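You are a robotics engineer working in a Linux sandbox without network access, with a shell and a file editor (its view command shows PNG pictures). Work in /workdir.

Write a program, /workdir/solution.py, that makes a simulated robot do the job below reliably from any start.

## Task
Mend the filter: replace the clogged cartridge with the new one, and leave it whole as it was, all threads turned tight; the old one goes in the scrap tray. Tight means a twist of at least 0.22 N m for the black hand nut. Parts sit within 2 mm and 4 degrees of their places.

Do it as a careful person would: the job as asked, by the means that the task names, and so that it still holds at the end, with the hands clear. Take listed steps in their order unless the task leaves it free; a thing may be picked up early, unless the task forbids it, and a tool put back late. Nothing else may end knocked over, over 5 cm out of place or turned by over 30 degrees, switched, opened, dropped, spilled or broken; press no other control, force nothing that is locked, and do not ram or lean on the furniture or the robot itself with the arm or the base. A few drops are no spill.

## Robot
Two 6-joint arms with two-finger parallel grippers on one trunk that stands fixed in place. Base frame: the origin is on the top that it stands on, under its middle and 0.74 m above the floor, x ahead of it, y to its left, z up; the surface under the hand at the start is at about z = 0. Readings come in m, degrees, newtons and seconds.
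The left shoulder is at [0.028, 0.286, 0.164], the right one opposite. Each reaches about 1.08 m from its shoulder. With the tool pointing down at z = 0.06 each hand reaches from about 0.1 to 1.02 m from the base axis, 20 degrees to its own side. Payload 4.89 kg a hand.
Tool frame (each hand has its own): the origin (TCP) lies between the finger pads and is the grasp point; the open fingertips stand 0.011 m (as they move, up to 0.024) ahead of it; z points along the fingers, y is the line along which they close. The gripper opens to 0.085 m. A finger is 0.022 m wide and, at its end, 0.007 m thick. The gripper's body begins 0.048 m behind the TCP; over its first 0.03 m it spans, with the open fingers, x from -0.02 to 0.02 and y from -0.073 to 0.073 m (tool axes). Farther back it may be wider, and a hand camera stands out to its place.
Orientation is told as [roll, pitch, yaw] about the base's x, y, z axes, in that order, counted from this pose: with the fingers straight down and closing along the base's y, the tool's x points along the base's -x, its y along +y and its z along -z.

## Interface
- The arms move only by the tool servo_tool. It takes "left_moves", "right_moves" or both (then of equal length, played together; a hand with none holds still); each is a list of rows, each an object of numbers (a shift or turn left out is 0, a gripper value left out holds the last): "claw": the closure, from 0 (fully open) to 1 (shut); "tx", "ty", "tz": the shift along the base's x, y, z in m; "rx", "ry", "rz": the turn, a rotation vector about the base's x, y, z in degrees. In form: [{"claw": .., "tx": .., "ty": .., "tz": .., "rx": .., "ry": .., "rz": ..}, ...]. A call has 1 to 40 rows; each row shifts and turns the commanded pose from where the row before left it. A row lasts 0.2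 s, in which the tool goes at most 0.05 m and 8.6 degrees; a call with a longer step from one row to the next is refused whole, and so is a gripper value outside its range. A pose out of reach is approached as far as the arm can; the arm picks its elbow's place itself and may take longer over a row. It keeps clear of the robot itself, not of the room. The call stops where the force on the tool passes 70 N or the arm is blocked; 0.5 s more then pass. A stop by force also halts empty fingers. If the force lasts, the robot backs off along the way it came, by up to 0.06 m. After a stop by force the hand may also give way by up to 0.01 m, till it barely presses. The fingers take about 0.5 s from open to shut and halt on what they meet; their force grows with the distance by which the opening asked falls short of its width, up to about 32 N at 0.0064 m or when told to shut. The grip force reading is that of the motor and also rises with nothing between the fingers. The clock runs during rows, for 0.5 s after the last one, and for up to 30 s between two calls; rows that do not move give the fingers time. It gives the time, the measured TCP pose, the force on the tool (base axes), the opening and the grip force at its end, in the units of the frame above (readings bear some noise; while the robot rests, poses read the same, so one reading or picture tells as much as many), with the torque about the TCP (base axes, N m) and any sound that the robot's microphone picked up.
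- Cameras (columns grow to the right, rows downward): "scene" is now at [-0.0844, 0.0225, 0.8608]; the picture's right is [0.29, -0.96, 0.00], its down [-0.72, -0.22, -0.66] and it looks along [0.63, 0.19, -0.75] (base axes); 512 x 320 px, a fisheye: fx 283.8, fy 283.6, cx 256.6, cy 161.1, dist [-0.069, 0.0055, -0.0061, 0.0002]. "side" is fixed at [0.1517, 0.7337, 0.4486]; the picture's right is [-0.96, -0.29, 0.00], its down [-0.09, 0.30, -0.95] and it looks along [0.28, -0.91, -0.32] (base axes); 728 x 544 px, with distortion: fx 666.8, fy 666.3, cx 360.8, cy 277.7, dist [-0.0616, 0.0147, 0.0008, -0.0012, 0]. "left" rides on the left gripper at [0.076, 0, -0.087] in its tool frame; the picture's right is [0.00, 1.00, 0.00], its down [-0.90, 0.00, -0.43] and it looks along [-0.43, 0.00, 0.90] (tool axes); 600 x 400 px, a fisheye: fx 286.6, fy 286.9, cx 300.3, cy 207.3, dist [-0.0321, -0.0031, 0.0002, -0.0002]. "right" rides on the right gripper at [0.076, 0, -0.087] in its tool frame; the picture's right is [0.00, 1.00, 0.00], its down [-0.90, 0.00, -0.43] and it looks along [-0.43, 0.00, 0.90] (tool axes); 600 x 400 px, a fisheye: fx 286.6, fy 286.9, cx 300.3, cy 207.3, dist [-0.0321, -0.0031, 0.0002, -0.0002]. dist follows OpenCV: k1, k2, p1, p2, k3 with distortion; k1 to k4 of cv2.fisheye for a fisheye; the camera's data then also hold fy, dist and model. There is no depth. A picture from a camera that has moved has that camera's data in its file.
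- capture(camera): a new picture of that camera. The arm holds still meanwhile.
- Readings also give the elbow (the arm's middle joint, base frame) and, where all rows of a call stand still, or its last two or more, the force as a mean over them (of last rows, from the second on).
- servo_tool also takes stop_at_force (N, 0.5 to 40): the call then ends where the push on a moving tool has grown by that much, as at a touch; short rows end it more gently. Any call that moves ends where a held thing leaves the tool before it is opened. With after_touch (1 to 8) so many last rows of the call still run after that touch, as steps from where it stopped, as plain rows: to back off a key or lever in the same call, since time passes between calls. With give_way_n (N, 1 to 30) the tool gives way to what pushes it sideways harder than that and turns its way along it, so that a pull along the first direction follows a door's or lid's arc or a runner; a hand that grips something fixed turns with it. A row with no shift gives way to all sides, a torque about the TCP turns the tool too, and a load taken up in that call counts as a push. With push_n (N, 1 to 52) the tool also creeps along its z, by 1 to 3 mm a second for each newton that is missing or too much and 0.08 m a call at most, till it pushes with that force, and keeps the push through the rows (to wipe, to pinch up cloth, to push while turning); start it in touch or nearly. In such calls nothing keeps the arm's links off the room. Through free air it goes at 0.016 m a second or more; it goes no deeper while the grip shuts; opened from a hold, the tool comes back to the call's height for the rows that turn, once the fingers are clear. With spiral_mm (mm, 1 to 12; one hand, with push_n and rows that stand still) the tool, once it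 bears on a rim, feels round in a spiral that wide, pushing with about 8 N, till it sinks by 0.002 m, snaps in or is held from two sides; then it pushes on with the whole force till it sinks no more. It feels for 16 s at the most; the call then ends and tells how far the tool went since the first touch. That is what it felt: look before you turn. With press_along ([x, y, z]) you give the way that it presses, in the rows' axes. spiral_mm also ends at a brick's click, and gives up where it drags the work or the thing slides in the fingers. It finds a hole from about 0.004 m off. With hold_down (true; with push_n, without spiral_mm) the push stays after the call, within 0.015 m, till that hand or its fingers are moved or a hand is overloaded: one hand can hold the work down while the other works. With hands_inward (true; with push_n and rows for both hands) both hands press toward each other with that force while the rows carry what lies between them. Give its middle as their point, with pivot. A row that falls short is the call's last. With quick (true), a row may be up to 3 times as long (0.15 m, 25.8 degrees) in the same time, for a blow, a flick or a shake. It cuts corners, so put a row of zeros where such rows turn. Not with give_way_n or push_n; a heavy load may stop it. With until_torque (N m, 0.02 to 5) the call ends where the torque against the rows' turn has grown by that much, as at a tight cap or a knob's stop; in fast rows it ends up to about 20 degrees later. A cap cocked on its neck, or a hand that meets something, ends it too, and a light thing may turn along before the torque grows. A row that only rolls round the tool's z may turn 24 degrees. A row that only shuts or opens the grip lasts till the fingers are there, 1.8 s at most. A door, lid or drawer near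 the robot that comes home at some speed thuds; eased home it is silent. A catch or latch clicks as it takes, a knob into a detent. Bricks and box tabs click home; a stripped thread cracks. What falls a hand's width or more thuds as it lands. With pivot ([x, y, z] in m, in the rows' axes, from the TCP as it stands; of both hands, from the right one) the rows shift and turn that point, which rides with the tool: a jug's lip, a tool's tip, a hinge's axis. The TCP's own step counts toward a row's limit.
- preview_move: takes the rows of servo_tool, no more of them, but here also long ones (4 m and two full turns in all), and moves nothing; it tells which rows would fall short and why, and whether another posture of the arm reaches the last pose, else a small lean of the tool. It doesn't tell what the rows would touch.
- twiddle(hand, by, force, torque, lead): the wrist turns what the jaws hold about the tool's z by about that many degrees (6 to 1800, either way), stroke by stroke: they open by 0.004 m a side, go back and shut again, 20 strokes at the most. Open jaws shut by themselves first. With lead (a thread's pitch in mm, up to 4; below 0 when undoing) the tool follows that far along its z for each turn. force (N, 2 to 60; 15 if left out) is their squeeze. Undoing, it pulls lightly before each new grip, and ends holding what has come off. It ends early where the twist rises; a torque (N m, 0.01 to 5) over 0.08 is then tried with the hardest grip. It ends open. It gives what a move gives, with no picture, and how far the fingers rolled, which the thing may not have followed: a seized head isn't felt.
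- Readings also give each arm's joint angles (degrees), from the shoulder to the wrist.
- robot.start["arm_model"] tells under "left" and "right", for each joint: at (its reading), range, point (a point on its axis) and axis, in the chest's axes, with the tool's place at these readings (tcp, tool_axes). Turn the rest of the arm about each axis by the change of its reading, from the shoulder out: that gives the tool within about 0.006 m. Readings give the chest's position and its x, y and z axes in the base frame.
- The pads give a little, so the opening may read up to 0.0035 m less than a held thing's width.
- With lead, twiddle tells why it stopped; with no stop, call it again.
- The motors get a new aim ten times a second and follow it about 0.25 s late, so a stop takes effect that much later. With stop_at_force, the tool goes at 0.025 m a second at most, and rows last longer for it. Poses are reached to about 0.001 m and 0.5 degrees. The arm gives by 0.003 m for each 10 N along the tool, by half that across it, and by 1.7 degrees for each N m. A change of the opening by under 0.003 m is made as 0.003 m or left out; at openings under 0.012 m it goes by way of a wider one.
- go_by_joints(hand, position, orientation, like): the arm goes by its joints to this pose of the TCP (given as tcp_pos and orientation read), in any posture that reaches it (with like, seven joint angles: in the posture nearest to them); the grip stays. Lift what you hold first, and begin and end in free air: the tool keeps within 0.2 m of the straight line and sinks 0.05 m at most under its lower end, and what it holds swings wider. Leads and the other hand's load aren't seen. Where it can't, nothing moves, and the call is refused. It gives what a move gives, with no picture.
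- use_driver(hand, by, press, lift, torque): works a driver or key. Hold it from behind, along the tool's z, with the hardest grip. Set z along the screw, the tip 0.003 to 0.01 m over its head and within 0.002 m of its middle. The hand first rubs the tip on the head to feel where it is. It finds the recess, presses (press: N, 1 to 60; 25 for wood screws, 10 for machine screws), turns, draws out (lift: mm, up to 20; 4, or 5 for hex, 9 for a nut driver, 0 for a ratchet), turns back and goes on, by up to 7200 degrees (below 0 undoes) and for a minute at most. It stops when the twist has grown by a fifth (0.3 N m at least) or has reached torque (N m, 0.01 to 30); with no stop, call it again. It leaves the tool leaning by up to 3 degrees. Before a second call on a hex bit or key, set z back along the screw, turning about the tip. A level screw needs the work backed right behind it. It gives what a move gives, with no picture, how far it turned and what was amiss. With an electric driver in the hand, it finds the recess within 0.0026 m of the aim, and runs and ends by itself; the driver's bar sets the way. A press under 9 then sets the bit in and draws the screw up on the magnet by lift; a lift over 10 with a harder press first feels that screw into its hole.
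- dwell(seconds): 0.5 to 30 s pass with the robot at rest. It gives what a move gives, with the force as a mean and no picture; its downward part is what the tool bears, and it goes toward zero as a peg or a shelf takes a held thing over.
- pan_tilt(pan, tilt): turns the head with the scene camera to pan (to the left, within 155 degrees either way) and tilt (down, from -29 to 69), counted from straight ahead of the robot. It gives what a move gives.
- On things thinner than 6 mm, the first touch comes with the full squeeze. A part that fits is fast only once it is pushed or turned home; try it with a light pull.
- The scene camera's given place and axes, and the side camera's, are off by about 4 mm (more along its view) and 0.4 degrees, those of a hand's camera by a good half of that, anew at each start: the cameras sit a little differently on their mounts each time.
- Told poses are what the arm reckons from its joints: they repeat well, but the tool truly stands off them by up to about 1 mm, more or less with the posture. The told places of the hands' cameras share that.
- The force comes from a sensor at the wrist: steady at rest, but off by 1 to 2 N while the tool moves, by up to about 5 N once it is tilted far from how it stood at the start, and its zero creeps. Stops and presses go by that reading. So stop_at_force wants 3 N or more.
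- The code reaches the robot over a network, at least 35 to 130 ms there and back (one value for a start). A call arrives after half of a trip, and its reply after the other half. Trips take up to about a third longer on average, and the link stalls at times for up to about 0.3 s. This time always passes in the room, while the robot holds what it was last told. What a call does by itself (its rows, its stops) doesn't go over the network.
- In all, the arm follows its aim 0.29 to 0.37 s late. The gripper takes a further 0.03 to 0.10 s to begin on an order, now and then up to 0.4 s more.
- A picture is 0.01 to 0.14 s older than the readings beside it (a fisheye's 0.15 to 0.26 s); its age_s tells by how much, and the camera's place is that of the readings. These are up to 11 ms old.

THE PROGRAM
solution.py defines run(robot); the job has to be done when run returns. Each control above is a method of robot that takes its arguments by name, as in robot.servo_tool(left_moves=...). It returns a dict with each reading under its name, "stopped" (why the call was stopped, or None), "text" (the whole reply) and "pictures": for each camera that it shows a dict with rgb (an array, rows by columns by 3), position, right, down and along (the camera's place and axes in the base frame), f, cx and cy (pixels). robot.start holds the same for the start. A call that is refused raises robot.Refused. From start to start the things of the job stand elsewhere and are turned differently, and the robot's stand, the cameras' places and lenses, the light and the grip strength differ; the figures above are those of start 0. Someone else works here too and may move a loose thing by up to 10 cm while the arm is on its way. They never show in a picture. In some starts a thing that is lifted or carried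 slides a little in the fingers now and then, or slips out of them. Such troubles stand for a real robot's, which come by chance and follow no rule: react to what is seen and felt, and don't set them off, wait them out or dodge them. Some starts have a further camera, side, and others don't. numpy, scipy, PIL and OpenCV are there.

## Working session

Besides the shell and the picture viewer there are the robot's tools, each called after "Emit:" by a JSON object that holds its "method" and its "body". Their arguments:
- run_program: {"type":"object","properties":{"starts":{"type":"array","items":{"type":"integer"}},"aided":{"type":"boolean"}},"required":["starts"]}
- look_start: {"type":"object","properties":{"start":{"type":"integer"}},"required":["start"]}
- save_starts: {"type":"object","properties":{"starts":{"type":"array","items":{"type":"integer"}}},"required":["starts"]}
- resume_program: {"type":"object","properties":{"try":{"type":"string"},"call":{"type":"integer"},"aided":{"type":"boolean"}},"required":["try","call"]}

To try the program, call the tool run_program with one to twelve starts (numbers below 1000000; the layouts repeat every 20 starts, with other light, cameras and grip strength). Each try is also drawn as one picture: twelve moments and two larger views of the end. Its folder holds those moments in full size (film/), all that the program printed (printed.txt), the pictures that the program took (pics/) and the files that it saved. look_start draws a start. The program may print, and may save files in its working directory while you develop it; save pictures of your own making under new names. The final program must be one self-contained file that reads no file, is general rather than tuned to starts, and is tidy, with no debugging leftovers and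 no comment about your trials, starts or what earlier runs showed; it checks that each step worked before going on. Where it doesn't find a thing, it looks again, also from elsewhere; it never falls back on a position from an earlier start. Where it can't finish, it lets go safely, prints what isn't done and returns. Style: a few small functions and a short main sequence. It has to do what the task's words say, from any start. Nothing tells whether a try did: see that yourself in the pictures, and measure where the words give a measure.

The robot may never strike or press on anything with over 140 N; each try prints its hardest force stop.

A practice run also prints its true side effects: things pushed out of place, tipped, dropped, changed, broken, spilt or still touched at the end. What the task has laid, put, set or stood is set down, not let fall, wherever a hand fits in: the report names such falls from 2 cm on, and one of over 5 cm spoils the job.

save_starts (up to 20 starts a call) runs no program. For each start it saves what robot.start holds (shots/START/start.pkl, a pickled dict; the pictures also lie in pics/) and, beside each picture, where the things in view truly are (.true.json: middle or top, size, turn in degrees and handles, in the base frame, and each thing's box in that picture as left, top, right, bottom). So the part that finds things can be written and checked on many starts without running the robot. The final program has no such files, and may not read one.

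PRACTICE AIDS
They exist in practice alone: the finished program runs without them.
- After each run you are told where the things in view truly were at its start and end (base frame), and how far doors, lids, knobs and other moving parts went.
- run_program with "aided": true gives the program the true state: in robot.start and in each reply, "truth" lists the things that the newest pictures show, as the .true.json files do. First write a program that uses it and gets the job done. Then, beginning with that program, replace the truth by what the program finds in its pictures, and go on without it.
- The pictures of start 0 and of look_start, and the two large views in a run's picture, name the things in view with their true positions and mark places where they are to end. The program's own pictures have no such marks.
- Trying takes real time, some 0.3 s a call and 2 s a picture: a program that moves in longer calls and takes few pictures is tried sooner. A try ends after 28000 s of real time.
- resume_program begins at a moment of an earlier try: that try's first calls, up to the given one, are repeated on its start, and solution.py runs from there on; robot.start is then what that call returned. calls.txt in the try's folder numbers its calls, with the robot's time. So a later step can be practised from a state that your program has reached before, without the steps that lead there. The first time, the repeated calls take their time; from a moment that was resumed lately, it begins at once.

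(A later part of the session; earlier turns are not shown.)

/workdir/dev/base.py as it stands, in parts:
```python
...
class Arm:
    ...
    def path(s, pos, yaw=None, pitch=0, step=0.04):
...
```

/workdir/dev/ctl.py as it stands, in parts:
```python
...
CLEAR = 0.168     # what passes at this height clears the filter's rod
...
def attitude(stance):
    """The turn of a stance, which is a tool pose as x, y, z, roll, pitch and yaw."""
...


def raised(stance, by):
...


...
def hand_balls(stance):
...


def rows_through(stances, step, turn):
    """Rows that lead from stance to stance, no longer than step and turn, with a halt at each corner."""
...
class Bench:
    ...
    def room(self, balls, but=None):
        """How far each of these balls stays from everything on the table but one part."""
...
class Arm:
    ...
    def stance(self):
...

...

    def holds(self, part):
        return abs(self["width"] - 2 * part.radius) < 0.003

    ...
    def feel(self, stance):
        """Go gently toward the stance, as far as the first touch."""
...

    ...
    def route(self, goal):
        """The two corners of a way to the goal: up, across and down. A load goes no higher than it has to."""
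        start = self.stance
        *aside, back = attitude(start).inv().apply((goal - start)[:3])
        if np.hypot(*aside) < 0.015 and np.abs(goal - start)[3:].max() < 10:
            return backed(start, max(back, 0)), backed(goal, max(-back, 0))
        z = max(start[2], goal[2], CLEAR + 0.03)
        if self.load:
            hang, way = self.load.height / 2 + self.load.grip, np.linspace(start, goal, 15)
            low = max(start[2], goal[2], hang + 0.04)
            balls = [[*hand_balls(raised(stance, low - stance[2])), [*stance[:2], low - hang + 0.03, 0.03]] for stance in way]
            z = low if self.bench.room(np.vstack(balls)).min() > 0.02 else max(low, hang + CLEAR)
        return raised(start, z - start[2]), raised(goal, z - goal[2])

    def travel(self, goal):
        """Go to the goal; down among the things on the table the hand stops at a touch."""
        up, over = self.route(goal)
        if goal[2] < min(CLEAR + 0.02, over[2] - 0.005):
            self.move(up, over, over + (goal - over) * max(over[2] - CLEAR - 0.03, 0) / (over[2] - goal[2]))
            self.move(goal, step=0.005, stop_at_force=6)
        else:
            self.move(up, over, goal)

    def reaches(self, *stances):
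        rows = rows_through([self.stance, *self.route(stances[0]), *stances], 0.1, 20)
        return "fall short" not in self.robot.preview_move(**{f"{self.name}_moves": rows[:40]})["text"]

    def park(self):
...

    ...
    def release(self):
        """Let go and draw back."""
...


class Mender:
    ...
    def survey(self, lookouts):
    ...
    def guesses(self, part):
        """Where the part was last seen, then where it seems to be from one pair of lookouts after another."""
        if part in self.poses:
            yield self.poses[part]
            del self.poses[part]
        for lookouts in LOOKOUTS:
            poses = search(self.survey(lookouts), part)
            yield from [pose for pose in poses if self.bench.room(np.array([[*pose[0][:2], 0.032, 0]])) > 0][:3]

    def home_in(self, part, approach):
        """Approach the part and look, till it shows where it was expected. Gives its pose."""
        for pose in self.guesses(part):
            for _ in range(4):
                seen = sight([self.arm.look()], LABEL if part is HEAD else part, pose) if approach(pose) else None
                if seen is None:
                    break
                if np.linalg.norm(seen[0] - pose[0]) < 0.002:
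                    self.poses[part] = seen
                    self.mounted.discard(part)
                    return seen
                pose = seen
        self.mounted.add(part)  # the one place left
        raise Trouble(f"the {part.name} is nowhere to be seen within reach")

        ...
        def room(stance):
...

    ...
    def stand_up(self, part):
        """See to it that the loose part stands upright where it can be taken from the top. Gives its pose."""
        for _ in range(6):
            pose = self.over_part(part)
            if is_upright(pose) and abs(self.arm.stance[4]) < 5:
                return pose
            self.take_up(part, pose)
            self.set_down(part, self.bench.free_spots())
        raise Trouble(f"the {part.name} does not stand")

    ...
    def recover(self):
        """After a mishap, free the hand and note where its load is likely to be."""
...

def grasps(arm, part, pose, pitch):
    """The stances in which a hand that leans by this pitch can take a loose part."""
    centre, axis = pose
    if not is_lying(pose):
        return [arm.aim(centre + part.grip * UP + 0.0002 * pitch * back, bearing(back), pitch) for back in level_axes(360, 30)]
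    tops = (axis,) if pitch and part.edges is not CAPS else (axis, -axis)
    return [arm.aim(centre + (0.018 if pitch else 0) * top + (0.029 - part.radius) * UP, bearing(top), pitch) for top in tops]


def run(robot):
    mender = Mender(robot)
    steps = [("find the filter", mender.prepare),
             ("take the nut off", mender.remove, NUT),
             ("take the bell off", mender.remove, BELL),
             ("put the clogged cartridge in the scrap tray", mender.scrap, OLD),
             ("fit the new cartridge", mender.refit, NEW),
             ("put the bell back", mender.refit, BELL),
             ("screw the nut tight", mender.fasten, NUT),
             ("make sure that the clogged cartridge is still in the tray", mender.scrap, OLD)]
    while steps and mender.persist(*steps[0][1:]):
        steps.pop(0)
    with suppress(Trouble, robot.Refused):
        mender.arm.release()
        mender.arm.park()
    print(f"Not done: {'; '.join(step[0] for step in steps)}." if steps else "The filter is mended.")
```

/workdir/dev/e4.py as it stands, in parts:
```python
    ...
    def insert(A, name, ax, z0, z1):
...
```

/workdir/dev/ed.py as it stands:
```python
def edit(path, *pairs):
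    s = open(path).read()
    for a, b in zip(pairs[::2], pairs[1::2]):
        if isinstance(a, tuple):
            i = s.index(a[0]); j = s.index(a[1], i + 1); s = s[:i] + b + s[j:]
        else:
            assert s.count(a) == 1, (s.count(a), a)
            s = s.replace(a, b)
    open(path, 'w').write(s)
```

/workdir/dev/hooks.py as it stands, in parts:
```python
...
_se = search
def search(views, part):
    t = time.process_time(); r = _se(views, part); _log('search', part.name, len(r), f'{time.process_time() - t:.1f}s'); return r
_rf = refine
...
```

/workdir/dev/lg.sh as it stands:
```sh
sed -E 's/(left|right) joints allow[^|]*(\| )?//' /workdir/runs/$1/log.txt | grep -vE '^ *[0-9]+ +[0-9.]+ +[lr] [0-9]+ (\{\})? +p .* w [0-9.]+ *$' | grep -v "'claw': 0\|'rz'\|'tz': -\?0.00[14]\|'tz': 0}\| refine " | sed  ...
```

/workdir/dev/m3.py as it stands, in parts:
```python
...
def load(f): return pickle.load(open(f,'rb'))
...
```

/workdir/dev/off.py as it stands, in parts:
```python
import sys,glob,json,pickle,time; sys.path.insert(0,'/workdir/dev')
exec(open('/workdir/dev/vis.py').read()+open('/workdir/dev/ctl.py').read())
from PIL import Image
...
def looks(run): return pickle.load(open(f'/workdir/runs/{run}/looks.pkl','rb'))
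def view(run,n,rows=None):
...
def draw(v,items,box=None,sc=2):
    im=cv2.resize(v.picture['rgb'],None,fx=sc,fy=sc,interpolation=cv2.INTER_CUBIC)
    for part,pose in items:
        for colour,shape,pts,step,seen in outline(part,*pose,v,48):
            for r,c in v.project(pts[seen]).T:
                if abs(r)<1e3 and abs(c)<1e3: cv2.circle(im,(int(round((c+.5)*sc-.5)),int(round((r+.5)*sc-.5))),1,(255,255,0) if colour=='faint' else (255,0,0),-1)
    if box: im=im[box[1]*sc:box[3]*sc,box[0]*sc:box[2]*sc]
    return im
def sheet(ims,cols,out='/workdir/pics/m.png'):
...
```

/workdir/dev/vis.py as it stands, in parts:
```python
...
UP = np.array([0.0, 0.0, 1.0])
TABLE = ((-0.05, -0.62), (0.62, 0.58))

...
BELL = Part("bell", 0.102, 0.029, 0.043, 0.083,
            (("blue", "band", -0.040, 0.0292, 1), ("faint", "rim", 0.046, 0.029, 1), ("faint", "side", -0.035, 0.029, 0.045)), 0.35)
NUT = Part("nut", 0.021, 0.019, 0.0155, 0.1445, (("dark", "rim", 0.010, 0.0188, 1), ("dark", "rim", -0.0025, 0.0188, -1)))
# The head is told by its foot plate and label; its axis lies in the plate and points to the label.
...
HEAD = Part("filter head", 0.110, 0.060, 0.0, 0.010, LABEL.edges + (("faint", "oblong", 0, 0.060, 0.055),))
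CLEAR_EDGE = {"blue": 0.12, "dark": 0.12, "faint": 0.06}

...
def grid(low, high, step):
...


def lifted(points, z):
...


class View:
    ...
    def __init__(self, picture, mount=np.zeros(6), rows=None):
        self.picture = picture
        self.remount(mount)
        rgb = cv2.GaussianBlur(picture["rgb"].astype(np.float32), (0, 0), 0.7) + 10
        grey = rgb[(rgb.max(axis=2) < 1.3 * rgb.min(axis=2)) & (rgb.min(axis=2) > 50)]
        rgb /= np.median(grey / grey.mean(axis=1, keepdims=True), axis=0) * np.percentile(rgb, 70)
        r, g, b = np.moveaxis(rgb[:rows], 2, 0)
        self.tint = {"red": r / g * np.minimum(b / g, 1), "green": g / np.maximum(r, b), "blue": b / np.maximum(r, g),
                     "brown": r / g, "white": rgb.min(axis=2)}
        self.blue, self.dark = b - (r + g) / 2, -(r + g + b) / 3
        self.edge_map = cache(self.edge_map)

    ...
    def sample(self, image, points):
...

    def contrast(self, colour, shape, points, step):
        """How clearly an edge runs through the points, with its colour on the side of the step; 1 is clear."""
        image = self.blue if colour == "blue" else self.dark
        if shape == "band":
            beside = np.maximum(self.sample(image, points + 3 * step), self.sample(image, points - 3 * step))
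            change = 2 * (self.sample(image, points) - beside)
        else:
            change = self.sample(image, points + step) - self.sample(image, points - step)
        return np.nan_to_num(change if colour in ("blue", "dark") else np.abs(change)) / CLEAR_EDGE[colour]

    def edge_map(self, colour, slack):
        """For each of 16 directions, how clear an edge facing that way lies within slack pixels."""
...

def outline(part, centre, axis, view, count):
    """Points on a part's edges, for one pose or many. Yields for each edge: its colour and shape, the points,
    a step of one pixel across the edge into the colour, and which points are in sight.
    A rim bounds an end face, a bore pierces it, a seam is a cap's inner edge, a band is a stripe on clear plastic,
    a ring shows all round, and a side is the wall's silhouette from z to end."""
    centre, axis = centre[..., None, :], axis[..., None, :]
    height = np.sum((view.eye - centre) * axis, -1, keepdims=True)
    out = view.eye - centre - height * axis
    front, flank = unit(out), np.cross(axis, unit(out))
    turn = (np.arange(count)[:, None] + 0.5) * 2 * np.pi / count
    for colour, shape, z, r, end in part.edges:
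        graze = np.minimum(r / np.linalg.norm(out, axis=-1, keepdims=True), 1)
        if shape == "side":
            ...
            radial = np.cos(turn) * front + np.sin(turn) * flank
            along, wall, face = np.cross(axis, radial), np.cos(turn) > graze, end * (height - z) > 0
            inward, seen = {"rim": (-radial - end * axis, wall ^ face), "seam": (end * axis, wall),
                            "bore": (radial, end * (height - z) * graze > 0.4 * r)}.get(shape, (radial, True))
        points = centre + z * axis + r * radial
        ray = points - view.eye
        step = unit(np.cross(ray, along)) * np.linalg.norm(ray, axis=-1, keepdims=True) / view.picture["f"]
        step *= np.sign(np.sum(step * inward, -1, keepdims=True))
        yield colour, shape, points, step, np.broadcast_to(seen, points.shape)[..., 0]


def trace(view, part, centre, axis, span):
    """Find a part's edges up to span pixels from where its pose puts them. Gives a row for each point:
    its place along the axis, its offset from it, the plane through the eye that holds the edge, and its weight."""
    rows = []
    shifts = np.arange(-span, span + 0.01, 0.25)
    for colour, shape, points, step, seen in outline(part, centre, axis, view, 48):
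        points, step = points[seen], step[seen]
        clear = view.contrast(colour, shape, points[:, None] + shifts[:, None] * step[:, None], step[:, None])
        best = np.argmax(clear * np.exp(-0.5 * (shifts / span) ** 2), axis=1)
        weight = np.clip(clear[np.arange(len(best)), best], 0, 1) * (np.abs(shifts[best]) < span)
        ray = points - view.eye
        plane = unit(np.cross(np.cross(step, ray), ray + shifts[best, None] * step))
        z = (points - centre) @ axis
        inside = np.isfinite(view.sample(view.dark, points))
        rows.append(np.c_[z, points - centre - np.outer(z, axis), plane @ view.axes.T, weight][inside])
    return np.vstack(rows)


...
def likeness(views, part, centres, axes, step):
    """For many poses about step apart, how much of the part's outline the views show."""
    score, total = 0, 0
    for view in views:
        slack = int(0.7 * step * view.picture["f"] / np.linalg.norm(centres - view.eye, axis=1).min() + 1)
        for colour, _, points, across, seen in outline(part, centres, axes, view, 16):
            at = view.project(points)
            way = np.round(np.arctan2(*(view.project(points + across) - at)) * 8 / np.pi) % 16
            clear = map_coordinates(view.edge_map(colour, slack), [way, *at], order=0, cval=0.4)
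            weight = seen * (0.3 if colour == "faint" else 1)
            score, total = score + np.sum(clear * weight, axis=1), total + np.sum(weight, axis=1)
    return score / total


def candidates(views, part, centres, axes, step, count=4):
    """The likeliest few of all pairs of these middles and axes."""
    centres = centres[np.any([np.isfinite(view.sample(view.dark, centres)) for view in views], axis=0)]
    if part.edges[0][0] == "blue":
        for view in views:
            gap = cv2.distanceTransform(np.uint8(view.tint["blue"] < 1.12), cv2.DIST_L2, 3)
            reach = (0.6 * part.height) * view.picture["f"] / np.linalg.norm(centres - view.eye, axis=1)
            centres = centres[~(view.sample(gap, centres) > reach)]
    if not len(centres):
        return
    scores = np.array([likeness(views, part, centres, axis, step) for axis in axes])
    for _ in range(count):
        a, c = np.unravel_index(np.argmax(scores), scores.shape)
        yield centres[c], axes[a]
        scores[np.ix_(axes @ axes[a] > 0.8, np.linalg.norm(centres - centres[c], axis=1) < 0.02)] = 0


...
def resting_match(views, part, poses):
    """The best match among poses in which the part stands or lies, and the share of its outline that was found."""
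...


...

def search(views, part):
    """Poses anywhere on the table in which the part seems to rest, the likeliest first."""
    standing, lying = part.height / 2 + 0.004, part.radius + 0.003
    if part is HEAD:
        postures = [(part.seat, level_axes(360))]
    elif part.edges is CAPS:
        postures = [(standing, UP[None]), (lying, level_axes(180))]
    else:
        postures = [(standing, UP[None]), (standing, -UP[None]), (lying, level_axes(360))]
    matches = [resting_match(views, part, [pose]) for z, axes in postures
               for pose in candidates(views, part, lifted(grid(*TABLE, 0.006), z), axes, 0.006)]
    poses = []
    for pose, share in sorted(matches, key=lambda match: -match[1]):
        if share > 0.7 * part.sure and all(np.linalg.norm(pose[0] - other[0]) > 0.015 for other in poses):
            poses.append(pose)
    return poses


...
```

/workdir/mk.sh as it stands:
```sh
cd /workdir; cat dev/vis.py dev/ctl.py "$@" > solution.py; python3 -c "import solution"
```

```bash
cd /workdir && sh dev/lg.sh 014_start24 | awk '/ 387 595/{f=1} f' | head -14; grep -h "leant\|touch" runs/01[04]_start*/log.txt | cut -c1-20,140-300 | head; python3 - <<'EOF'
exec(open('/workdir/dev/off.py').read())
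last=None
for n,L in looks('014_start45').items():
    t=L['truth'].get('water filter leaflet')
    if t and t['centre']!=last: print(n,t['centre'],t['yaw']); last=t['centre']
ims=[]
for n in (308,324,327):
    v,L=view('014_start24',n); ims.append(v.picture['rgb']); print(L['truth'].get('clear filter bell'))
v,L=view('014_start25',200); ims.append(draw(v,[(NUT,(np.array([.0652,.0332,.0116]),-UP))],(150,130,450,330),2))
sheet(ims,2)
EOF
```

```text
 387 595.6 l 18 saf6 p [ 327.9 -485.9 109.5] [0.1, 55.0, 36.1] F [0.2, -2.5, 1.4] w 0.0852 
 389 596.5 match bell 0.35 [ 230.9 -568.3 33.7] ax (34, 1)
 389 596.5 > survey
 390 598.9 l 27 p [ 327.3 -484.8 243.7] [0.1, 55.0, 36.2] F [-0.1, -2.8, -0.2] w 0.0852 left hand out of reach, approached as far as the arm can: row 6 (row 6: joint 3 at its end (1 is at the shoulder); short by 0.027 m and 0.0 degrees)
 393 600.9 l 28 p [ 326.7 -483.7 253.9] [-0.3, 55.1, 36.1] F [-0.6, -2.2, 0.1] w 0.0852 left hand out of reach, approached as far as the arm can: row 1 (row 1: joint 3 at its end (1 is at the shoulder); short by 0.017 m and 0.0 degrees)
 395 601.9 match bell 0.36 [ 214.0 -505.8 55.1]
 395 601.9 match bell 0.33 [ 226.9 -548.6 47.9]
 395 601.9 match bell 0.25 [ 272.0 -588.5 58.1]
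 395 601.9 match bell 0.43 [ 312.6 -620.0 55.2]
 395 601.9 match bell 0.29 [ 174.1 -554.0 51.5] ax (0, -90)
 395 601.9 match bell 0.31 [ -0.4 -450.6 55.9] ax (0, -90)
 395 601.9 match bell 0.35 [ 311.7 -622.0 55.0] ax (0, -90)
 395 601.9 match bell 0.38 [ -11.1 -508.9 53.7] ax (0, -90)
 395 601.9 match bell 0.36 [ 239.1 -600.3 25.2] ax (153, 0)
 296  524.5    l 3 {7 the left tool went since the first touch: [-0.0017, -0.0002, -0.0143] | stopped in row 3 (left hand): it sank and bears again, or is held from two sides; the c
 242  452.8    l 3 {58 the left tool went since the first touch: [0.0001, 0.0005, -0.008] | stopped in row 3 (left hand): it sank and bears again, or is held from two sides; the com
 268  497.6    l 3 {0375 the left tool went since the first touch: [-0.0001, 0.0001, -0.0001] | stopped in row 3 (left hand): it sank and bears again, or is held from two sides; the
 186  339.0     l 23t wrist leant on something, up to 13 N
6 [0.608, 0.137, 0.133] -92.0
190 [0.709, 0.159, 0.135] -123.0
207 [0.702, 0.16, 0.133] -124.0
None
None
None
```

View /workdir/pics/m.png

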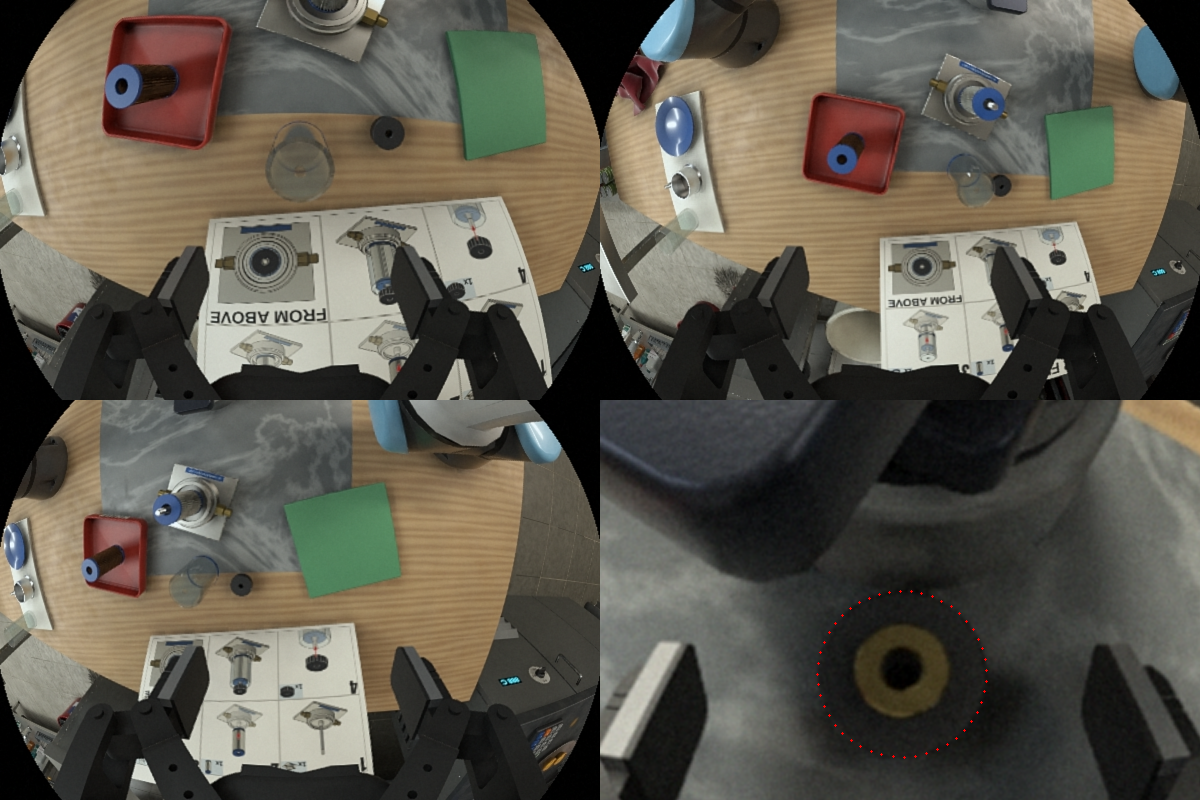

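```bash
cd /workdir && cat > /tmp/p.py <<'EOF'
import sys; sys.path.insert(0,'/workdir/dev')
from ed import edit
edit('dev/vis.py',
"TABLE = ((-0.05, -0.62), (0.62, 0.58))", "TABLE = ((0.02, -0.45), (0.62, 0.48))  # the corners of the work area, between the arms",
'''("dark", "rim", -0.0025, 0.0188, -1)))''', '''("dark", "rim", -0.0025, 0.0188, -1),
                                                ("dark", "bore", -0.0105, 0.0095, -1)), 0.55)''',
"def search(views, part):\n    \"\"\"Poses anywhere on the table in which", "def search(views, part, places):\n    \"\"\"Poses about these places in which",
"lifted(grid(*TABLE, 0.006), z), axes, 0.006)]", "lifted(places, z), axes, 0.006)]",
)
edit('dev/ctl.py',
('''        z = max(start[2], goal[2], CLEAR + 0.03)
''', "    def travel("), '''
        def corners(z):
            return raised(start, max(z - start[2], 0)), raised(goal, max(z - goal[2], 0))
        if not self.load:
            return corners(CLEAR + 0.03)
        hang = self.load.height / 2 + self.load.grip
        balls = np.vstack([self.balls(stance) for stance in np.linspace(*corners(hang + 0.04), 15)])
        return corners(hang + (0.04 if self.bench.room(balls).min() > 0.02 else CLEAR))

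''',
'''    def holds(self, part):
''','''    def balls(self, stance):
        """The hand and its load as balls."""
        core = self.hold[0] + np.outer((-1, 0, 1), self.hold[1]) * max(self.load.height / 2 - self.load.radius, 0)
        return np.r_[hand_balls(stance), np.c_[stance[:3] + attitude(stance).apply(core), [self.load.radius] * 3]]

    def holds(self, part):
''',
('''        rows = rows_through([self.stance, *self.route(stances[0]), *stances], 0.1, 20)
''', '''        return "fall short"'''), '''        """Whether the hand can get to these stances in turn, with some roll to spare at the last."""
        rolled = [stances[-1] + [0, 0, 0, 0, 0, spare] for spare in (8, -8)]
        rows = list(filter(None, rows_through([self.stance, *self.route(stances[0]), *stances, *rolled], 0.1, 20)))
''',
('''            poses = search(self.survey(lookouts), part)
''', '''    def home_in('''), '''            views, places = self.survey(lookouts), grid(*TABLE, 0.006)
            vacant = self.bench.room(np.c_[lifted(places, 0.032), np.zeros(len(places))]) > 0
            yield from search(views, part, places[vacant])[:3]

''',
('''        for _ in range(6):
            try:
                step(*part)''', '''def grasps('''), '''        for attempt in range(8):
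            try:
                if attempt:
                    self.recover()
                step(*part)
                return True
            except (Trouble, self.robot.Refused) as trouble:
                print(f"Setback: {trouble}.")
        return False

    def withdraw(self):
        """Lower what is still held till it rests, let go and get clear."""
        arm = self.arm
        with suppress(Trouble, self.robot.Refused):
            if arm.load:
                arm.feel(raised(arm.stance, -arm.stance[2]))
        with suppress(Trouble, self.robot.Refused):
            arm.release()
            arm.park()


''',
'''    with suppress(Trouble, robot.Refused):
        mender.arm.release()
        mender.arm.park()
''','''    mender.withdraw()
''')
edit('dev/hooks.py', "def search(views, part):", "def search(views, part, places):", "_se(views, part)", "_se(views, part, places)")
EOF
python3 /tmp/p.py && sh mk.sh dev/hooks.py && cat > /tmp/a.py <<'EOF'
exec(open('/workdir/dev/off.py').read())
ims=[]
for r,n in (('014_start24',324),('014_start24',327),('010_start2',137),('010_start2',140)):
    v,L=view(r,n,245)
    th=cv2.morphologyEx(v.blue,cv2.MORPH_TOPHAT,np.ones((5,5)))
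    ims+= [v.picture['rgb'][:245],np.repeat(np.uint8(np.clip(th*1500,0,255))[...,None],3,2),np.repeat(np.uint8(255*v.edge_map('blue',0).max(0))[...,None],3,2)]
sheet(ims,3)
for n in (174,200,225,251):
    v,L=view('014_start25',n); print(resting_match([v],NUT,[(np.array([.0652,.0332,.0116]),-UP)]))
for n in (249,252):
    v,L=view('010_start24',n); p,q=resting_match([v],NUT,[(np.array([.442,-.028,.0116]),-UP)]); print(p[0]*1e3,q)
EOF
python3 /tmp/a.py
```

```text
((array([0.1, 0.0, 0.0]), array([ 0.0,  0.0, -1.0])), np.float64(0.7527035967602084))
((array([0.1, 0.0, 0.0]), array([ 0.0,  0.0, -1.0])), np.float64(0.6661959929624572))
((array([0.1, 0.0, 0.0]), array([ 0.0,  0.0, -1.0])), np.float64(0.7229789854027331))
((array([0.1, 0.0, 0.0]), array([ 0.0,  0.0, -1.0])), np.float64(0.7068620900002619))
[441.6 -28.5  12.9] 0.8759076055139303
[441.9 -28.4  11.0] 0.6573738989730676
```

View /workdir/pics/m.png

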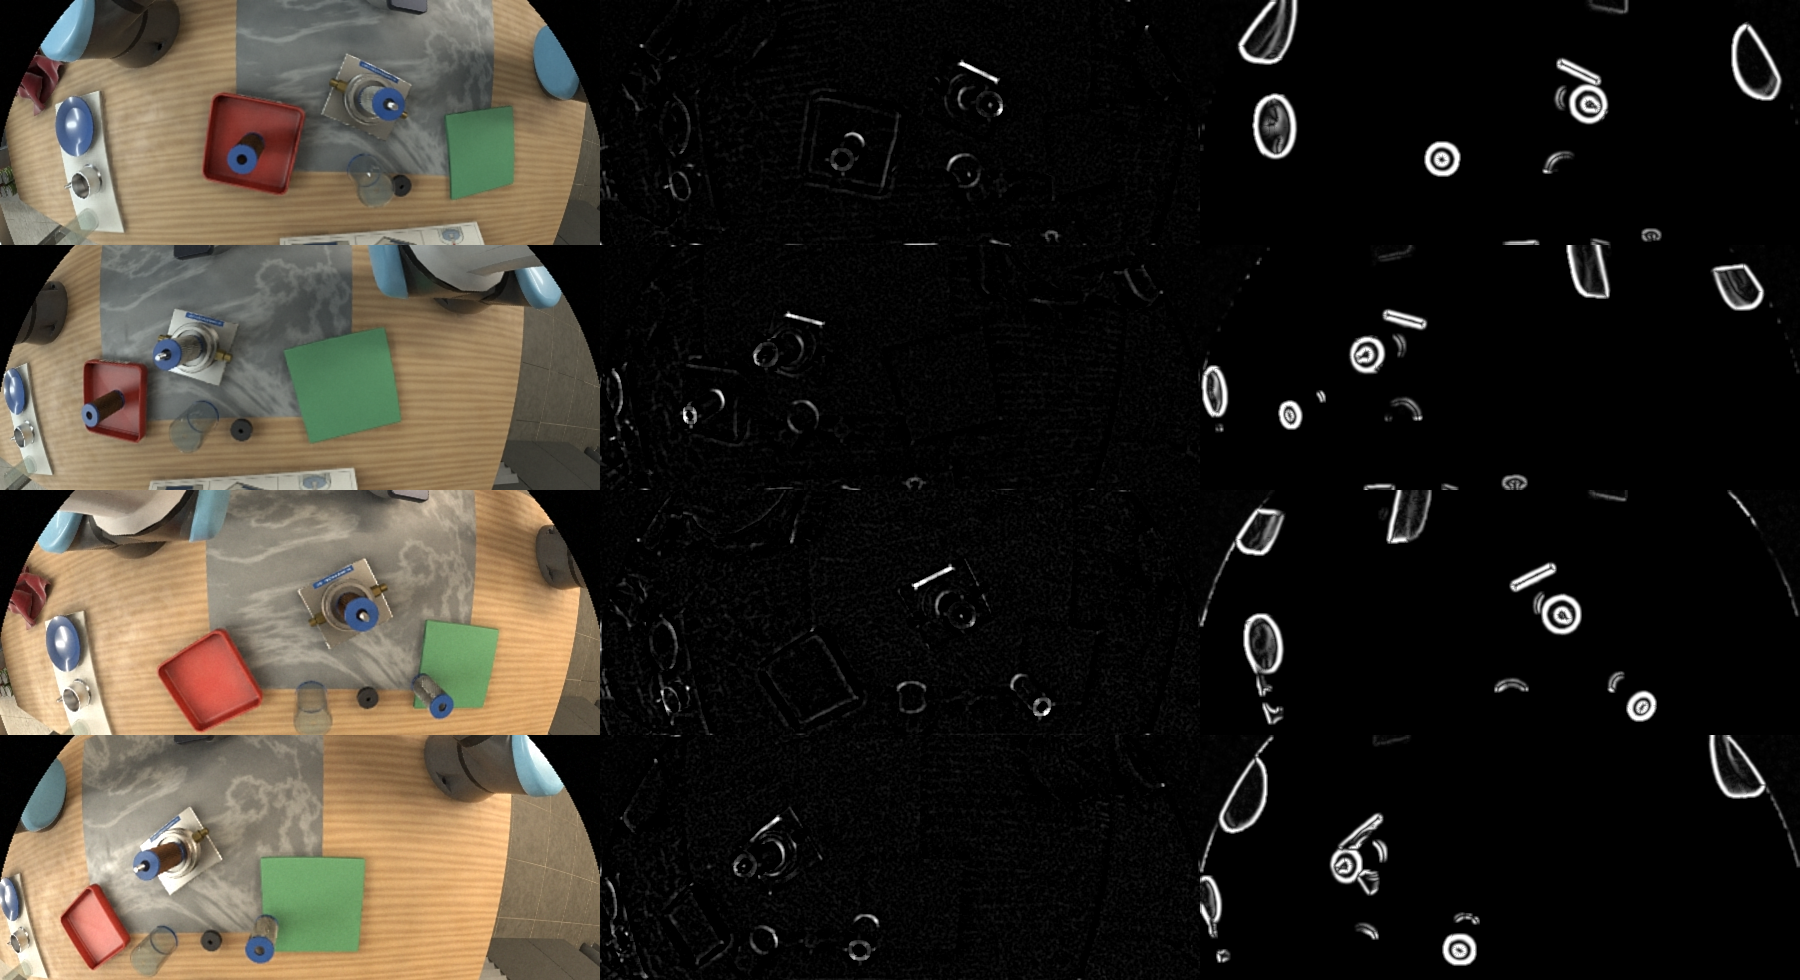

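```bash
cd /workdir && cat > /tmp/p.py <<'EOF'
import sys; sys.path.insert(0,'/workdir/dev')
from ed import edit
edit('dev/vis.py',
'("blue", "band", -0.040, 0.0292, 1)', '("stripe", "ring", -0.040, 0.0292, 1)',
'CLEAR_EDGE = {"blue": 0.12, "dark": 0.12, "faint": 0.06}', '''# The contrast of a clear edge: of something blue or dark, of a thin blue stripe, and of a faint edge either way round.
CLEAR_EDGE = {"blue": 0.12, "dark": 0.12, "stripe": 0.06, "faint": 0.06}''',
'''        self.blue, self.dark = b - (r + g) / 2, -(r + g + b) / 3
''','''        blue, dark = b - (r + g) / 2, -(r + g + b) / 3
        self.shade = {"blue": blue, "stripe": blue, "dark": dark, "faint": dark}
''',
("    def contrast(", "def outline("), '''    def shows(self, points):
        return np.isfinite(self.sample(self.shade["dark"], points))

    def contrast(self, colour, points, step):
        """How clearly an edge runs through the points, with its colour on the side of the step; 1 is clear."""
        def shade(steps):
            return self.sample(self.shade[colour], points + steps * step)
        change = shade(0) - np.maximum(shade(3), shade(-3)) if colour == "stripe" else shade(1) - shade(-1)
        return np.nan_to_num(np.abs(change) if colour == "faint" else change) / CLEAR_EDGE[colour]

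    def edge_map(self, colour, slack):
        """For each of 16 directions, how clear an edge facing that way lies within slack pixels."""
        image, ways = self.shade[colour], np.arange(16) * np.pi / 8
        if colour == "stripe":
            shifts = np.round(3 * np.c_[np.sin(ways), np.cos(ways)]).astype(int)
            change = image - [np.maximum(np.roll(image, by, (0, 1)), np.roll(image, -by, (0, 1))) for by in shifts]
        else:
            down, right = (cv2.Sobel(image, cv2.CV_32F, *order, scale=0.25) for order in ((0, 1), (1, 0)))
            facing = np.cos(np.arctan2(down, right) - ways[:, None, None])
            change = np.hypot(down, right) * ((np.abs(facing) if colour == "faint" else facing) > 0.93)
        if colour == "blue":
            change *= cv2.dilate(self.tint["blue"], np.ones((5, 5))) > 1.08
        disc = cv2.getStructuringElement(cv2.MORPH_ELLIPSE, (2 * slack + 1,) * 2)
        return np.array([cv2.blur(cv2.dilate(clear, disc), (3, 3)) for clear in np.clip(change / CLEAR_EDGE[colour], 0, 1)])


''',
'''a seam is a cap's inner edge, a band is a stripe on clear plastic,
    a ring shows all round, and a side''', '''a seam is a cap's inner edge, a ring on clear plastic shows all round,
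    and a side''',
"    Yields for each edge: its colour and shape, the points," [4:], "Yields for each edge: its colour, the points,",
"yield colour, shape, points,", "yield colour, points,",
"for colour, shape, points, step, seen in outline", "for colour, points, step, seen in outline",
"view.contrast(colour, shape, ", "view.contrast(colour, ",
'''        inside = np.isfinite(view.sample(view.dark, points))
''', '',
"weight][inside])", "weight][view.shows(points)])",
"for colour, _, points, across, seen", "for colour, points, across, seen",
("    centres = centres[np.any([np.isfinite", "    if not len(centres)"), '''    centres = centres[np.any([view.shows(centres) for view in views], axis=0)]
    if part.edges[0][0] == "blue":
        for view in views:
            gap = cv2.distanceTransform(np.uint8(view.tint["blue"] < 1.12), cv2.DIST_L2, 3)
            reach = 0.6 * part.height * view.picture["f"] / np.linalg.norm(centres - view.eye, axis=1)
            centres = centres[~(view.sample(gap, centres) > reach)]
''')
edit('dev/off.py', "for colour,shape,pts,step,seen", "for colour,pts,step,seen")
EOF
python3 /tmp/p.py && sh mk.sh dev/hooks.py && cat > /tmp/a.py <<'EOF'
exec(open('/workdir/dev/off.py').read())
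rm=resting_match
def resting_match(v,p,ps):
    a,q=rm(v,p,ps); print('   ',a[0]*1e3,a[1],round(q,2)); return a,q
for r,ns in (('014_start24',(324,327)),('010_start2',(137,140))):
    V=[view(r,n,245)[0] for n in ns]; t=time.time()
    search(V,BELL,grid(*TABLE,.006)); print(time.time()-t)
EOF
python3 /tmp/a.py
```

```text
    [333.1 -29.1  52.9] [0.0 0.0 1.0] 0.56
    [189.8 -24.8  53.0] [0.0 0.0 1.0] 0.37
    [211.3 -45.9  53.2] [0.0 0.0 1.0] 0.45
    [200.7   7.2  55.7] [0.0 0.0 1.0] 0.36
    [200.0 -29.9  54.2] [ 0.0  0.0 -1.0] 0.46
    [185.0  12.6  58.7] [ 0.0  0.0 -1.0] 0.35
    [ 264.2 -434.4   55.8] [ 0.0  0.0 -1.0] 0.43
    [464.9 204.2  55.1] [ 0.0  0.0 -1.0] 0.55
    [200.1 -30.4  30.8] [ 0.9 -0.3 -0.0] 0.45
    [207.3  -8.3  37.8] [ 1.0 -0.3  0.0] 0.49
    [123.2  -2.5  28.9] [-0.9  0.3 -0.1] 0.39
    [192.1 -55.4  29.0] [ 0.9 -0.3 -0.0] 0.43
10.752716779708862
    [ 400.2 -120.8   50.5] [0.0 0.0 1.0] 0.73
    [242.7 -76.4  49.0] [0.0 0.0 1.0] 0.39
    [218.5 -83.3  52.7] [0.0 0.0 1.0] 0.34
    [244.1 -53.9  55.8] [0.0 0.0 1.0] 0.41
    [225.3 -59.1  56.8] [ 0.0  0.0 -1.0] 0.49
    [246.6 -74.3  51.3] [ 0.0  0.0 -1.0] 0.42
    [ 469.8 -449.7   57.5] [ 0.0  0.0 -1.0] 0.55
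    [216.1 -75.1  54.2] [ 0.0  0.0 -1.0] 0.41
    [226.3 -68.2  31.2] [0.9 0.5 0.1] 0.53
    [233.2 -81.0  33.9] [0.9 0.5 0.1] 0.49
    [ 155.6 -106.1   32.4] [-0.9 -0.5 -0.1] 0.44
    [222.0 -42.4  34.2] [ 1.0 -0.0 -0.0] 0.33
10.348233938217163
```

```bash
cd /workdir && sh mk.sh dev/hooks.py dev/drop.py
```

```text
(no output)
```

Emit:
{"method": "run_program", "body": {"starts": [3,6,9,11,13,14,17,19], "aided": true}}

```text
start 3: the program ran to its end; ended at 749 s after 454 calls; force stops 0; side effects: filter old was dropped, not set down; picture: runs/015_start3/film.png
truly, at the start (base frame, m): water filter head middle [0.264, 0.037, 0.076], turned -87.0 degrees; new cartridge middle [0.32, 0.246, 0.057], turned -22.0 degrees; clear filter bell middle [0.264, 0.037, 0.083], turned -87.0 degrees; black hand nut middle [0.264, 0.037, 0.144], turned -87.0 degrees; clogged cartridge middle [0.264, 0.037, 0.079], turned -87.0 degrees; scrap tray top [0.323, -0.19, 0.003], turned -84.0 degrees; water filter leaflet middle [0.552, 0.1, 0.133], turned -93.0 degrees; scrap tray middle [0.323, -0.19, 0.015], turned -84.0 degrees; small green board middle [0.289, 0.258, 0.005], turned -103.0 degrees
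truly, at the end (base frame, m): water filter head middle [0.264, 0.037, 0.076], turned -87.0 degrees; new cartridge middle [0.32, 0.246, 0.057], turned -22.0 degrees; clear filter bell middle [0.12, 0.119, 0.051], turned -90.0 degrees; black hand nut middle [0.161, -0.101, 0.011], turned -135.0 degrees; clogged cartridge middle [0.234, -0.092, 0.02], turned 81.0 degrees; scrap tray top [0.323, -0.191, 0.003], turned -84.0 degrees; water filter leaflet middle [0.552, 0.1, 0.133], turned -93.0 degrees; tall coffee glass middle [0.435, -0.57, 0.066], turned -90.0 degrees
DROP clogged cartridge
Setback: the clogged cartridge slipped out of the fingers.
Setback: the clogged cartridge is nowhere to be seen within reach.
Setback: the clogged cartridge is not on the filter.
Setback: the clogged cartridge is nowhere to be seen within reach.
Setback: the clogged cartridge is not on the filter.
Setback: the clogged cartridge is nowhere to be seen within reach.
Setback: the clogged cartridge is not on the filter.
Setback: the clogged cartridge is nowhere to be seen within reach.
Not done: put the clogged cartridge in the scrap tray; fit the new cartridge; put the bell back; screw the nut tight; make sure that the clogged cartridge is still in the tray.

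start 6: the program ran to its end; ended at 416 s after 277 calls; force stops 0; side effects: none; picture: runs/015_start6/film.png
truly, at the start (base frame, m): water filter head middle [0.312, 0.042, 0.076], turned -126.0 degrees; new cartridge middle [0.314, 0.24, 0.057], turned -52.0 degrees; clear filter bell middle [0.312, 0.042, 0.083], turned -126.0 degrees; black hand nut middle [0.312, 0.042, 0.144], turned -126.0 degrees; clogged cartridge middle [0.312, 0.042, 0.079], turned -126.0 degrees; scrap tray top [0.351, -0.179, 0.003], turned -88.0 degrees; water filter leaflet middle [0.596, 0.123, 0.133], turned -82.0 degrees; scrap tray middle [0.351, -0.179, 0.015], turned -88.0 degrees; small green board middle [0.349, 0.256, 0.005], turned -77.0 degrees
truly, at the end (base frame, m): water filter head middle [0.312, 0.042, 0.076], turned -125.0 degrees; new cartridge middle [0.336, 0.243, 0.057], turned -46.0 degrees; clear filter bell middle [0.176, 0.317, 0.028], turned 86.0 degrees; black hand nut middle [0.179, -0.059, 0.011], turned -174.0 degrees; clogged cartridge middle [0.312, 0.042, 0.079], turned -125.0 degrees; scrap tray top [0.351, -0.179, 0.003], turned -88.0 degrees; water filter leaflet middle [0.596, 0.123, 0.133], turned -82.0 degrees; tall coffee glass middle [0.485, -0.57, 0.066], turned -90.0 degrees
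DROP bell
Setback: the bell slipped out of the fingers.
Setback: the fingers missed the bell.
Setback: the right hand fell short of its aim.
Setback: the fingers missed the bell.
Setback: the right hand fell short of its aim.
Setback: the fingers missed the bell.
Setback: the fingers missed the bell.
Setback: the fingers missed the bell.
Not done: take the bell off; put the clogged cartridge in the scrap tray; fit the new cartridge; put the bell back; screw the nut tight; make sure that the clogged cartridge is still in the tray.

start 9: the program ran to its end; ended at 721 s after 358 calls; force stops 0; side effects: filter old was dropped, not set down; picture: runs/015_start9/film.png
truly, at the start (base frame, m): water filter head middle [0.244, 0.007, 0.076], turned -104.0 degrees; new cartridge middle [0.329, 0.186, 0.057], turned -146.0 degrees; clear filter bell middle [0.244, 0.007, 0.083], turned -104.0 degrees; black hand nut middle [0.244, 0.007, 0.144], turned -104.0 degrees; clogged cartridge middle [0.244, 0.007, 0.079], turned -104.0 degrees; scrap tray top [0.312, -0.2, 0.003], turned -100.0 degrees; water filter leaflet middle [0.558, 0.093, 0.133], turned -85.0 degrees; small green board middle [0.292, 0.229, 0.005], turned -88.0 degrees; scrap tray middle [0.312, -0.2, 0.015], turned -100.0 degrees
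truly, at the end (base frame, m): water filter head middle [0.244, 0.006, 0.076], turned -104.0 degrees; new cartridge middle [0.329, 0.186, 0.057], turned -146.0 degrees; clear filter bell middle [0.119, 0.122, 0.051], turned -119.0 degrees; black hand nut middle [0.14, -0.119, 0.011], turned 153.0 degrees; clogged cartridge middle [0.226, -0.081, 0.021], turned -99.0 degrees; scrap tray top [0.312, -0.201, 0.003], turned -99.0 degrees; water filter leaflet middle [0.558, 0.093, 0.133], turned -85.0 degrees; tall coffee glass middle [0.435, -0.57, 0.066], turned -90.0 degrees
DROP clogged cartridge
Setback: the clogged cartridge slipped out of the fingers.
Setback: the clogged cartridge is nowhere to be seen within reach.
Setback: the clogged cartridge is not on the filter.
Setback: the clogged cartridge is nowhere to be seen within reach.
Setback: the clogged cartridge is not on the filter.
Setback: the clogged cartridge is nowhere to be seen within reach.
Setback: the clogged cartridge is not on the filter.
Setback: the clogged cartridge is nowhere to be seen within reach.
Not done: put the clogged cartridge in the scrap tray; fit the new cartridge; put the bell back; screw the nut tight; make sure that the clogged cartridge is still in the tray.

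start 11: the program ran to its end; ended at 1350 s after 784 calls; force stops 0; side effects: none; picture: runs/015_start11/film.png
truly, at the start (base frame, m): water filter head middle [0.352, 0.073, 0.076], turned -73.0 degrees; new cartridge middle [0.289, 0.292, 0.057], turned 24.0 degrees; clear filter bell middle [0.352, 0.073, 0.083], turned -73.0 degrees; black hand nut middle [0.352, 0.073, 0.144], turned -73.0 degrees; clogged cartridge middle [0.352, 0.073, 0.079], turned -73.0 degrees; scrap tray top [0.327, -0.144, 0.003], turned -112.0 degrees; water filter leaflet middle [0.544, 0.189, 0.133], turned -89.0 degrees; scrap tray middle [0.327, -0.144, 0.015], turned -112.0 degrees
truly, at the end (base frame, m): water filter head middle [0.35, 0.073, 0.076], turned -72.0 degrees; new cartridge middle [0.349, 0.073, 0.079], turned 93.0 degrees; clear filter bell middle [0.349, 0.073, 0.083], turned -72.0 degrees; black hand nut middle [0.35, 0.073, 0.145], turned 171.0 degrees; clogged cartridge middle [0.329, -0.144, 0.051], turned -75.0 degrees; scrap tray top [0.327, -0.144, 0.003], turned -112.0 degrees; water filter leaflet middle [0.604, 0.192, 0.133], turned -69.0 degrees; tall coffee glass middle [0.435, -0.52, 0.066], turned -90.0 degrees
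DROP clogged cartridge
Setback: the clogged cartridge slipped out of the fingers.
Setback: the right hand fell short of its aim.
DROP new cartridge
Setback: the new cartridge slipped out of the fingers.
DROP bell
Setback: the bell slipped out of the fingers.
DROP nut
Setback: the nut slipped out of the fingers.
The nut took a twist of 0.39 N m.
The filter is mended.

start 13: the program ran to its end; ended at 817 s after 483 calls; force stops 0; side effects: none; picture: runs/015_start13/film.png
truly, at the start (base frame, m): water filter head middle [0.19, 0.033, 0.076], turned -96.0 degrees; new cartridge middle [0.371, 0.191, 0.057], turned 32.0 degrees; clear filter bell middle [0.19, 0.033, 0.083], turned -96.0 degrees; black hand nut middle [0.19, 0.033, 0.144], turned -96.0 degrees; clogged cartridge middle [0.19, 0.033, 0.079], turned -96.0 degrees; scrap tray top [0.333, -0.181, 0.003], turned -103.0 degrees; water filter leaflet middle [0.559, 0.087, 0.133], turned -86.0 degrees; scrap tray middle [0.333, -0.181, 0.015], turned -103.0 degrees
truly, at the end (base frame, m): water filter head middle [0.19, 0.032, 0.076], turned -97.0 degrees; new cartridge middle [0.19, 0.033, 0.079], turned 26.0 degrees; clear filter bell middle [0.19, 0.032, 0.083], turned -108.0 degrees; black hand nut middle [0.19, 0.032, 0.145], turned 103.0 degrees; clogged cartridge middle [0.336, -0.189, 0.051], turned -91.0 degrees; scrap tray top [0.332, -0.187, 0.003], turned -105.0 degrees; water filter leaflet middle [0.559, 0.087, 0.133], turned -86.0 degrees; tall coffee glass middle [0.435, -0.57, 0.066], turned -90.0 degrees
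DROP nut
Setback: the nut slipped out of the fingers.
DROP bell
Setback: the bell slipped out of the fingers.
DROP clogged cartridge
Setback: the clogged cartridge slipped out of the fingers.
DROP new cartridge
Setback: the new cartridge slipped out of the fingers.
Setback: the nut is not between the fingers.
The nut took a twist of 0.38 N m.
The filter is mended.

start 14: the program ran to its end; ended at 806 s after 477 calls; force stops 0; side effects: none; picture: runs/015_start14/film.png
truly, at the start (base frame, m): water filter head middle [0.339, -0.053, 0.076], turned -67.0 degrees; new cartridge middle [0.284, 0.135, 0.057], turned -38.0 degrees; clear filter bell middle [0.339, -0.053, 0.083], turned -67.0 degrees; black hand nut middle [0.339, -0.053, 0.144], turned -67.0 degrees; clogged cartridge middle [0.339, -0.053, 0.079], turned -67.0 degrees; scrap tray top [0.338, -0.28, 0.003], turned -76.0 degrees; water filter leaflet middle [0.606, -0.032, 0.133], turned -91.0 degrees; small green board middle [0.354, 0.156, 0.005], turned -89.0 degrees; tall coffee glass middle [0.485, -0.67, 0.066], turned -90.0 degrees
truly, at the end (base frame, m): water filter head middle [0.339, -0.053, 0.076], turned -67.0 degrees; new cartridge middle [0.339, -0.053, 0.079], turned -112.0 degrees; clear filter bell middle [0.338, -0.053, 0.083], turned -69.0 degrees; black hand nut middle [0.329, -0.186, 0.011], turned -151.0 degrees; clogged cartridge middle [0.337, -0.28, 0.051], turned -135.0 degrees; scrap tray top [0.338, -0.281, 0.003], turned -76.0 degrees; scrap tray middle [0.338, -0.281, 0.015], turned -76.0 degrees; small green board middle [0.354, 0.156, 0.005], turned -89.0 degrees; water filter leaflet middle [0.616, -0.029, 0.133], turned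 -92.0 degrees
DROP clogged cartridge
Setback: the clogged cartridge slipped out of the fingers.
Setback: the right hand fell short of its aim.
Setback: the right hand fell short of its aim.
DROP new cartridge
Setback: the new cartridge slipped out of the fingers.
DROP bell
Setback: the bell slipped out of the fingers.
DROP nut
Setback: the nut slipped out of the fingers.
Setback: the nut is not on the filter.
Setback: the left hand fell short of its aim.
Setback: the left hand fell short of its aim.
Setback: the left hand fell short of its aim.
Setback: the left hand fell short of its aim.
Setback: the left hand fell short of its aim.
Setback: the left hand fell short of its aim.
Not done: screw the nut tight; make sure that the clogged cartridge is still in the tray.

start 17: the program ran to its end; ended at 984 s after 571 calls; force stops 0; side effects: filter old was dropped, not set down; picture: runs/015_start17/film.png
truly, at the start (base frame, m): water filter head middle [0.287, 0.049, 0.076], turned -64.0 degrees; new cartridge middle [0.386, 0.204, 0.057], turned -155.0 degrees; clear filter bell middle [0.287, 0.049, 0.083], turned -64.0 degrees; black hand nut middle [0.287, 0.049, 0.144], turned -64.0 degrees; clogged cartridge middle [0.287, 0.049, 0.079], turned -64.0 degrees; scrap tray top [0.343, -0.174, 0.003], turned -62.0 degrees; water filter leaflet middle [0.616, 0.132, 0.133], turned -93.0 degrees; scrap tray middle [0.343, -0.174, 0.015], turned -62.0 degrees; small green board middle [0.335, 0.243, 0.005], turned -96.0 degrees
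truly, at the end (base frame, m): water filter head middle [0.287, 0.05, 0.076], turned -63.0 degrees; new cartridge middle [0.386, 0.204, 0.057], turned -155.0 degrees; clear filter bell middle [0.14, 0.121, 0.051], turned -59.0 degrees; black hand nut middle [0.182, -0.081, 0.011], turned -114.0 degrees; clogged cartridge middle [0.379, -0.196, 0.025], turned 114.0 degrees; scrap tray top [0.344, -0.174, 0.003], turned -62.0 degrees; tall coffee glass middle [0.485, -0.57, 0.066], turned -90.0 degrees; water filter leaflet middle [0.7, 0.117, 0.133], turned -81.0 degrees
DROP bell
Setback: the bell slipped out of the fingers.
Setback: the left hand fell short of its aim.
DROP clogged cartridge
Setback: the clogged cartridge slipped out of the fingers.
Setback: the clogged cartridge is nowhere to be seen within reach.
Setback: the clogged cartridge is not on the filter.
Setback: the clogged cartridge is nowhere to be seen within reach.
Setback: the clogged cartridge is not on the filter.
Setback: the clogged cartridge is nowhere to be seen within reach.
Setback: the clogged cartridge is not on the filter.
Setback: the clogged cartridge is nowhere to be seen within reach.
Not done: put the clogged cartridge in the scrap tray; fit the new cartridge; put the bell back; screw the nut tight; make sure that the clogged cartridge is still in the tray.

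start 19: the program ran to its end; ended at 662 s after 361 calls; force stops 0; side effects: filter old was dropped, not set down; picture: runs/015_start19/film.png
truly, at the start (base frame, m): water filter head middle [0.239, 0.051, 0.076], turned -109.0 degrees; new cartridge middle [0.397, 0.263, 0.057], turned -119.0 degrees; clear filter bell middle [0.239, 0.051, 0.083], turned -109.0 degrees; black hand nut middle [0.239, 0.051, 0.144], turned -109.0 degrees; clogged cartridge middle [0.239, 0.051, 0.079], turned -109.0 degrees; scrap tray top [0.369, -0.19, 0.003], turned -83.0 degrees; water filter leaflet middle [0.61, 0.182, 0.133], turned -90.0 degrees; small green board middle [0.385, 0.274, 0.005], turned -92.0 degrees; scrap tray middle [0.369, -0.19, 0.015], turned -83.0 degrees
truly, at the end (base frame, m): water filter head middle [0.239, 0.051, 0.076], turned -109.0 degrees; new cartridge middle [0.397, 0.263, 0.057], turned -119.0 degrees; clear filter bell middle [0.399, 0.102, 0.051], turned -120.0 degrees; black hand nut middle [0.399, 0.0, 0.011], turned -106.0 degrees; clogged cartridge middle [0.338, 0.022, 0.025], turned -105.0 degrees; scrap tray top [0.369, -0.19, 0.003], turned -83.0 degrees; water filter leaflet middle [0.61, 0.182, 0.133], turned -90.0 degrees; tall coffee glass middle [0.485, -0.57, 0.066], turned -90.0 degrees
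DROP clogged cartridge
Setback: the clogged cartridge slipped out of the fingers.
Setback: the clogged cartridge is nowhere to be seen within reach.
Setback: the fingers missed the clogged cartridge.
Setback: the clogged cartridge is nowhere to be seen within reach.
Setback: the fingers missed the clogged cartridge.
Setback: the clogged cartridge is nowhere to be seen within reach.
Setback: the fingers missed the clogged cartridge.
Setback: the clogged cartridge is nowhere to be seen within reach.
Not done: put the clogged cartridge in the scrap tray; fit the new cartridge; put the bell back; screw the nut tight; make sure that the clogged cartridge is still in the tray.
```

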